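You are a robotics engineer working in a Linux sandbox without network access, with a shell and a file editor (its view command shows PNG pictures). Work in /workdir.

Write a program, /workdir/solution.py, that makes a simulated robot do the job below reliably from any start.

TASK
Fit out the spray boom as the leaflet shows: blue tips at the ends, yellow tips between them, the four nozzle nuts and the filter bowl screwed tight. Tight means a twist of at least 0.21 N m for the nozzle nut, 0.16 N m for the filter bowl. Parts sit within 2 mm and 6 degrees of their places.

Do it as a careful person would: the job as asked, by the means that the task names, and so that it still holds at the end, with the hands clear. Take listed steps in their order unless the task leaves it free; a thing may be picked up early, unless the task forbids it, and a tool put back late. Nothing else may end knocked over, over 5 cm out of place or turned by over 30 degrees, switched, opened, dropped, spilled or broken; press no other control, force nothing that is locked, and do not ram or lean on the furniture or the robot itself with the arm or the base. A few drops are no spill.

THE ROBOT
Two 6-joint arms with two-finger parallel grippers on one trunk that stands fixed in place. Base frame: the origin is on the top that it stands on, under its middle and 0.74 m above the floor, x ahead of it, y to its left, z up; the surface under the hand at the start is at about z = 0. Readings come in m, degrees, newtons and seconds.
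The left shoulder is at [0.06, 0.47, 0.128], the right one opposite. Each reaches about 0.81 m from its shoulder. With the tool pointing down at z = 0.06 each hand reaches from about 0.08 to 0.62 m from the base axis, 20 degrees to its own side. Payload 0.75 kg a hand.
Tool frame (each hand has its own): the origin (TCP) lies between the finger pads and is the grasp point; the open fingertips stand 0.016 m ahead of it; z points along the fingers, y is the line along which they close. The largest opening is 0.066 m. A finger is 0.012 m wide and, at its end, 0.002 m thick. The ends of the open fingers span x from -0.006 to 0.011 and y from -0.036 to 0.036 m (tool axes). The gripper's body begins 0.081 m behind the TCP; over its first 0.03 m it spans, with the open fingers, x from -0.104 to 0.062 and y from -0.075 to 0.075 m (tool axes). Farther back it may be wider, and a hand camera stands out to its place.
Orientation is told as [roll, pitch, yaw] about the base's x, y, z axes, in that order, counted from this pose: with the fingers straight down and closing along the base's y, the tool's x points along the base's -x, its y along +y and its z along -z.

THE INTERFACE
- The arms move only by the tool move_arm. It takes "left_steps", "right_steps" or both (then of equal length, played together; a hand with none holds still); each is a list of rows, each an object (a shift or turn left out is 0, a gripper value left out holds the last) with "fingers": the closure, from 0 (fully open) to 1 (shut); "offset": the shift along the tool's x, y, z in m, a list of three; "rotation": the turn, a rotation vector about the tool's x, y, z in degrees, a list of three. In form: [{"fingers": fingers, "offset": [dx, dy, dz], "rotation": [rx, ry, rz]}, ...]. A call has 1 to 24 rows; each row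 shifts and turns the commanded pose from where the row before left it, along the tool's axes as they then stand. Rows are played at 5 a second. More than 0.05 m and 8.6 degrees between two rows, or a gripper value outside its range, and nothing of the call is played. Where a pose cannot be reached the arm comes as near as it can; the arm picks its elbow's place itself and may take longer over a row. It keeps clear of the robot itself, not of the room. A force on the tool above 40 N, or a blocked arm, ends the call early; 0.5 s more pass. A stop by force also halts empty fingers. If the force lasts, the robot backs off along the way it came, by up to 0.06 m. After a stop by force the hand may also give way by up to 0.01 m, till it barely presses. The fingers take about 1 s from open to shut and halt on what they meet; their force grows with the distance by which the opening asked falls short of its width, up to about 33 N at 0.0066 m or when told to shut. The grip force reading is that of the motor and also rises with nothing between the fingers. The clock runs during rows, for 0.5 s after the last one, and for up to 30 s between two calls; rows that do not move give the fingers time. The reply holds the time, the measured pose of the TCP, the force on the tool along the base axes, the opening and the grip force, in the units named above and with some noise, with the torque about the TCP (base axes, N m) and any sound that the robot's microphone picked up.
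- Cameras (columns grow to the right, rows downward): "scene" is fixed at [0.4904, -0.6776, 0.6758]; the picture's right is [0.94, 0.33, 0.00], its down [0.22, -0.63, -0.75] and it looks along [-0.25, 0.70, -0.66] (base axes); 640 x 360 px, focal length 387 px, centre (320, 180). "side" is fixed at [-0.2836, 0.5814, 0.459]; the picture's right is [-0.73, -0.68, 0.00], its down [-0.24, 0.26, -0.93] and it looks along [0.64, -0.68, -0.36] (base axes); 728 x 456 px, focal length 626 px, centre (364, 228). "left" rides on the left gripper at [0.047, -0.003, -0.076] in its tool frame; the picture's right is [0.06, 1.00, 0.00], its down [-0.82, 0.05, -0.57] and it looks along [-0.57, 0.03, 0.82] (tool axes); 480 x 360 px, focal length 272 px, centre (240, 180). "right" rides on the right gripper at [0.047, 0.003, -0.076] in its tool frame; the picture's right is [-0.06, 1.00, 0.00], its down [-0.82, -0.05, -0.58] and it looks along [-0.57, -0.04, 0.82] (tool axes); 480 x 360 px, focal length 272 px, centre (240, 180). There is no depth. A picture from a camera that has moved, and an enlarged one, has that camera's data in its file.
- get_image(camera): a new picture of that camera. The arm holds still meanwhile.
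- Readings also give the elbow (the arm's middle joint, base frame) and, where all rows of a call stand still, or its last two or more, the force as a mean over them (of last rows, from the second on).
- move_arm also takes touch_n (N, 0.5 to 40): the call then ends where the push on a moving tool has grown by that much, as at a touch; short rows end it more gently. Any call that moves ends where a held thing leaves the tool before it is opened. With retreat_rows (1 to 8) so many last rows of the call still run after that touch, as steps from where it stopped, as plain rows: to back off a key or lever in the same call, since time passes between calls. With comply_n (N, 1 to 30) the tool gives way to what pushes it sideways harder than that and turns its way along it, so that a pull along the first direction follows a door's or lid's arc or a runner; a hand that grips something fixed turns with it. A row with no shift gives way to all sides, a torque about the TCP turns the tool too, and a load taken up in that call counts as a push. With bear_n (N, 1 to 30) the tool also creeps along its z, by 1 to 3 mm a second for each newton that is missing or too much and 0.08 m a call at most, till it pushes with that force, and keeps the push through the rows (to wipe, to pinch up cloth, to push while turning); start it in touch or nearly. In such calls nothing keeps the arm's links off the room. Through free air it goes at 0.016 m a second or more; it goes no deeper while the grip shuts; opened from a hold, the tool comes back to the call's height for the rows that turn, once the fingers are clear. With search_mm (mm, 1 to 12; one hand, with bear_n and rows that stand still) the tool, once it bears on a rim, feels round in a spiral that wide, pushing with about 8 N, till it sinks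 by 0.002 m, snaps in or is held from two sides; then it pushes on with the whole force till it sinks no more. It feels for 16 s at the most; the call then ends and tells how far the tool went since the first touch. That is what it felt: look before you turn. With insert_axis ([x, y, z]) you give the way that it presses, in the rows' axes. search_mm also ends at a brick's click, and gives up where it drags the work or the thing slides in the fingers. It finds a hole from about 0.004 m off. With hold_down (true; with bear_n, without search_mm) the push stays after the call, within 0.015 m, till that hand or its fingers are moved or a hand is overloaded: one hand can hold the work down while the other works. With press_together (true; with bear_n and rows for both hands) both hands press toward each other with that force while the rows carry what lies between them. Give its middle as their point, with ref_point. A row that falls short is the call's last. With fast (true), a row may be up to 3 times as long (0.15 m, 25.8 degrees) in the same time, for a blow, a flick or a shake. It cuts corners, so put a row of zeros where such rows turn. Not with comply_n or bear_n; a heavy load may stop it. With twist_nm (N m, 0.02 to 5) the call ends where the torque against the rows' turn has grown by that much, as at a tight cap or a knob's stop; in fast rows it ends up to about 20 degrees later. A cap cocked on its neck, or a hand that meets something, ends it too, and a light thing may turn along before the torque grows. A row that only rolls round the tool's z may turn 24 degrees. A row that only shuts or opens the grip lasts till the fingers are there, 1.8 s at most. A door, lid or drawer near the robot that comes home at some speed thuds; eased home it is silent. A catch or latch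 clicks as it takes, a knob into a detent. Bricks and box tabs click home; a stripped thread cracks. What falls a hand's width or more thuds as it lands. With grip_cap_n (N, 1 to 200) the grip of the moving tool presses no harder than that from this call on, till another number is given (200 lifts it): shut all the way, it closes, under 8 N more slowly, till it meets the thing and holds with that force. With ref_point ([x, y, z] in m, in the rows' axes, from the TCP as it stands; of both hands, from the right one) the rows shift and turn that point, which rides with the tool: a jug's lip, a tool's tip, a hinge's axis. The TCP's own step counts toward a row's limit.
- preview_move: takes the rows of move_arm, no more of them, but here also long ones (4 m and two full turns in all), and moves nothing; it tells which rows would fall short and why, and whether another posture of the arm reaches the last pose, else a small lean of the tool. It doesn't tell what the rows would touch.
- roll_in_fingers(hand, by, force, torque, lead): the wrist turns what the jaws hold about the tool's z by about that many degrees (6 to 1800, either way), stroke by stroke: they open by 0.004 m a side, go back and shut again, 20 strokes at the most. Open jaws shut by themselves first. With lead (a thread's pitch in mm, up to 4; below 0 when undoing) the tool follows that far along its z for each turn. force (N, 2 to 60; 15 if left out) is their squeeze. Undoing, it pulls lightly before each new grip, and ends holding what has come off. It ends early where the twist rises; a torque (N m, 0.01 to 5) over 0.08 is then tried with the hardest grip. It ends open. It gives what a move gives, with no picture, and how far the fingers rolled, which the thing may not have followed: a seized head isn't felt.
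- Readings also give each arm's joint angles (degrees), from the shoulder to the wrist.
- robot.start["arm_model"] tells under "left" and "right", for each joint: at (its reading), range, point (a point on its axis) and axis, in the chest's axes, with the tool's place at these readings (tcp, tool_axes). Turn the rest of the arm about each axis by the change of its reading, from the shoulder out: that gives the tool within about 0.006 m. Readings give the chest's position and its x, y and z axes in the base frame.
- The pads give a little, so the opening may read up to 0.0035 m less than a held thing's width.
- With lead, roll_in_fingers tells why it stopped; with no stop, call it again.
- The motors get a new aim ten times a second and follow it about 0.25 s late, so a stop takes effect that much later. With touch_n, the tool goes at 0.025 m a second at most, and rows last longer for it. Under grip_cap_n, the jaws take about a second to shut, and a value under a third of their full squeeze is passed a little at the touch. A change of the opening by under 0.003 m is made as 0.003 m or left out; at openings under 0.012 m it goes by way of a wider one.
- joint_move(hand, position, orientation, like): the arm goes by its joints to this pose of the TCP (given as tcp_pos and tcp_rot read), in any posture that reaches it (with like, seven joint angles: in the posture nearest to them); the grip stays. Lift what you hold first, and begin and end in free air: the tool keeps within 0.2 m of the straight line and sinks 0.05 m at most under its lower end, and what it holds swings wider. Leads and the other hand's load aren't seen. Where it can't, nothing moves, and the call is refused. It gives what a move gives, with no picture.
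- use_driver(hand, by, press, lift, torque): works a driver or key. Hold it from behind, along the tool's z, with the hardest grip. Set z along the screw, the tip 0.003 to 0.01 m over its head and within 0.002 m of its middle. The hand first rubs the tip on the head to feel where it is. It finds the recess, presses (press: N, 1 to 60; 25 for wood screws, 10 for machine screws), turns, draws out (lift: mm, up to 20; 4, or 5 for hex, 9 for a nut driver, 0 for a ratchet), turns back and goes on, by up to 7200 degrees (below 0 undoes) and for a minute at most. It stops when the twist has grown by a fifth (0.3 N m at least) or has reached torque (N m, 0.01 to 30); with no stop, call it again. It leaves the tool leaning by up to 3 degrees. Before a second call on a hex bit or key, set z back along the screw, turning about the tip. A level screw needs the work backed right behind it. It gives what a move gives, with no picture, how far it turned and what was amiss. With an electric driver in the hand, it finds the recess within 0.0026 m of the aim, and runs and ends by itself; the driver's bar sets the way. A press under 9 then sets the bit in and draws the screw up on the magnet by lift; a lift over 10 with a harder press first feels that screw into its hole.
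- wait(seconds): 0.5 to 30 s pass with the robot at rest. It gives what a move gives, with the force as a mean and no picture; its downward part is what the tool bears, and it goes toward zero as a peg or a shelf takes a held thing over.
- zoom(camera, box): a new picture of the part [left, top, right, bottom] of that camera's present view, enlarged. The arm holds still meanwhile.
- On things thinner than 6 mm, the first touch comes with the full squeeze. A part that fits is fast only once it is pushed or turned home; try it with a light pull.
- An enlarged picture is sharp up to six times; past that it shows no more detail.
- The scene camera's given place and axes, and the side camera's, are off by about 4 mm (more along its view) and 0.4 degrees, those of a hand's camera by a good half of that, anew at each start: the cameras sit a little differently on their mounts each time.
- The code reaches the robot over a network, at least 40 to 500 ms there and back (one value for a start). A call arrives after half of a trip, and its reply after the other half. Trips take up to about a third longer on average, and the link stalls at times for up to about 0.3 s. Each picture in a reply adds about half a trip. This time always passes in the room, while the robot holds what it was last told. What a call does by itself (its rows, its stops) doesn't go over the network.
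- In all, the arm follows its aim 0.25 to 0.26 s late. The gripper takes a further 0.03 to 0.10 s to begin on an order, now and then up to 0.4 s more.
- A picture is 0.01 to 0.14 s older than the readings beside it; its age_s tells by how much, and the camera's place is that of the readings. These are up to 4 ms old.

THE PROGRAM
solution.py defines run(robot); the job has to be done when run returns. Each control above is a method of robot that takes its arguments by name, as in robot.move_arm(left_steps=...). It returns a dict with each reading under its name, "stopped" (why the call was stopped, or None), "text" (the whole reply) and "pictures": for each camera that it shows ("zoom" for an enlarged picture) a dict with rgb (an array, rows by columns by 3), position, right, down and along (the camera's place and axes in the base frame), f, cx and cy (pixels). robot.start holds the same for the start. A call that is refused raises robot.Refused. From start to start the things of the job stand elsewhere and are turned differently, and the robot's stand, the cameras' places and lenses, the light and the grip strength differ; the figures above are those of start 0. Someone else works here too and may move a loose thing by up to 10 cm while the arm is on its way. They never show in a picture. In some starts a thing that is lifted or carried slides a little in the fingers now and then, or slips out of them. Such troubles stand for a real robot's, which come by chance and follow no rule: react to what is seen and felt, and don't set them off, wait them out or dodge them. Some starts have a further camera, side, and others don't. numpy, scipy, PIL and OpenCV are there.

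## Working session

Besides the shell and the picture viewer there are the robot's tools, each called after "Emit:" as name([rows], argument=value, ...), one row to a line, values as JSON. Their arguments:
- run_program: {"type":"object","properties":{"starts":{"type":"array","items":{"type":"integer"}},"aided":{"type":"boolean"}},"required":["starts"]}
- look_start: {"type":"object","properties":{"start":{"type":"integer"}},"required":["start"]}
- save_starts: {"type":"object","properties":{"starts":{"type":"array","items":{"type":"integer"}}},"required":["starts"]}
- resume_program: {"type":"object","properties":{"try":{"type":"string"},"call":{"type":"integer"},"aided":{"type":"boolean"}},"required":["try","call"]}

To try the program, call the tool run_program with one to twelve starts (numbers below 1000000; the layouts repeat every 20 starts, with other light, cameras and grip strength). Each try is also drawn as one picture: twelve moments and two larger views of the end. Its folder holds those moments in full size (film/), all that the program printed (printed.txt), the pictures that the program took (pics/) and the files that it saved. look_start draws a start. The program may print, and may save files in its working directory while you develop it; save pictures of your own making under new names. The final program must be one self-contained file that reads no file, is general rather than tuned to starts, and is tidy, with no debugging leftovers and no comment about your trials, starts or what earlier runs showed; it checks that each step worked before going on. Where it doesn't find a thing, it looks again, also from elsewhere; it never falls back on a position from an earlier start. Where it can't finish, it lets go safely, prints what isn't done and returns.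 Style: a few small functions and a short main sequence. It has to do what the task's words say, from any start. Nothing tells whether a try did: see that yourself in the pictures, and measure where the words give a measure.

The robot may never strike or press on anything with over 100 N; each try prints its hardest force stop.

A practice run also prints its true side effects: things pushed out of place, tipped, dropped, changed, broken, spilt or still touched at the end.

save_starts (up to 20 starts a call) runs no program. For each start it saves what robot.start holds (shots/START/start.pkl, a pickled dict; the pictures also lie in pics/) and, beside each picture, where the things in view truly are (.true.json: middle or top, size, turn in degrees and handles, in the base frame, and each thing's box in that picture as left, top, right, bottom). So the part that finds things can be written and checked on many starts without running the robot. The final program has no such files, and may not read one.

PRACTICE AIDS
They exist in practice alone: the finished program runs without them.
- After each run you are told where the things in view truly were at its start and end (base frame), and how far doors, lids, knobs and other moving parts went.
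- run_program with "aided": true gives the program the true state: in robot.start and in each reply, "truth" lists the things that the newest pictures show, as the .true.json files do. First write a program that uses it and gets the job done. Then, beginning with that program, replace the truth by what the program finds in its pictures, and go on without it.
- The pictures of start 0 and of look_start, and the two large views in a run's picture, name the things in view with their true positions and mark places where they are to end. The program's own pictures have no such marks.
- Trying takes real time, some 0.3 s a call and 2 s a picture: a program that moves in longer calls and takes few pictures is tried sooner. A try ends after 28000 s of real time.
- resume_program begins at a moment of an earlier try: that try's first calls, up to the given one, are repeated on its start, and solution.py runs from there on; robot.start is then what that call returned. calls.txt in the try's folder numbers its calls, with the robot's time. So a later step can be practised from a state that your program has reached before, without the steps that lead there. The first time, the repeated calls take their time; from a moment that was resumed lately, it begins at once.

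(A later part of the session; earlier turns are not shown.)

View /workdir/v/a.png

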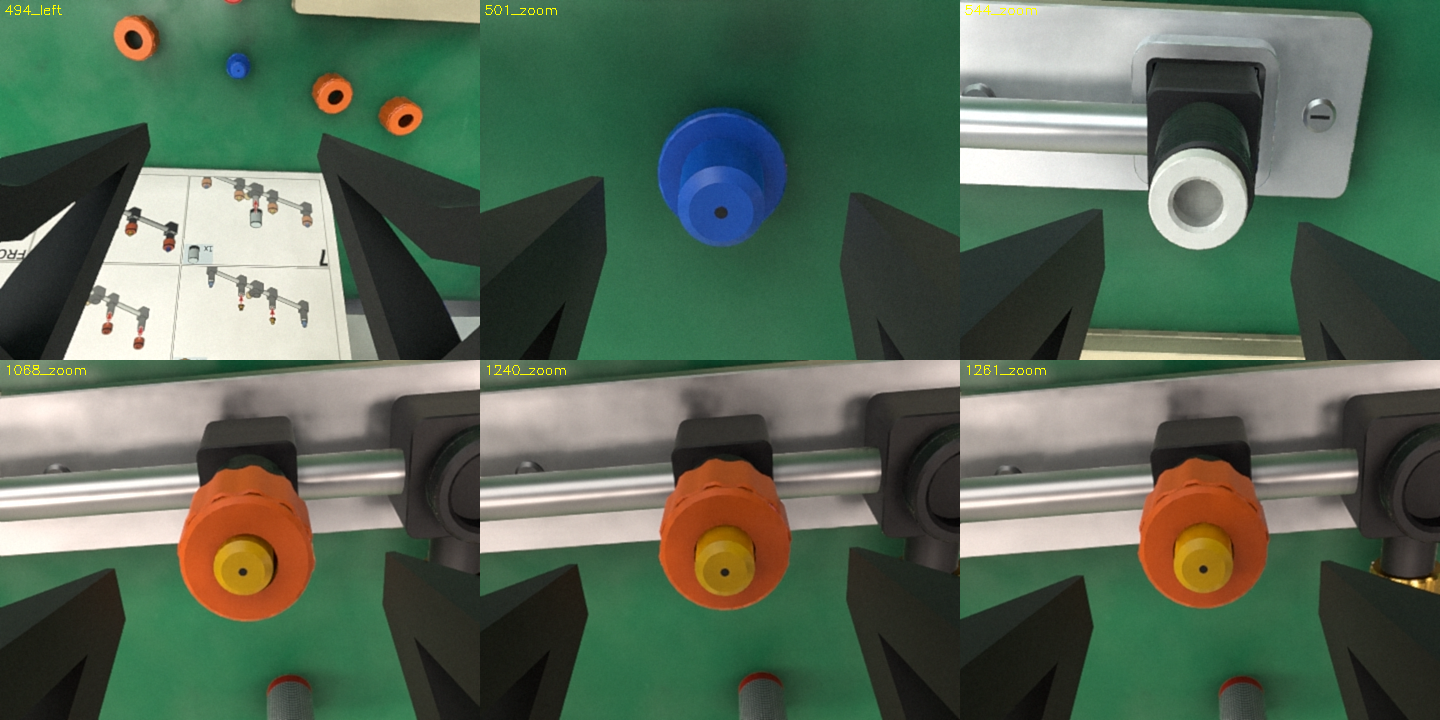

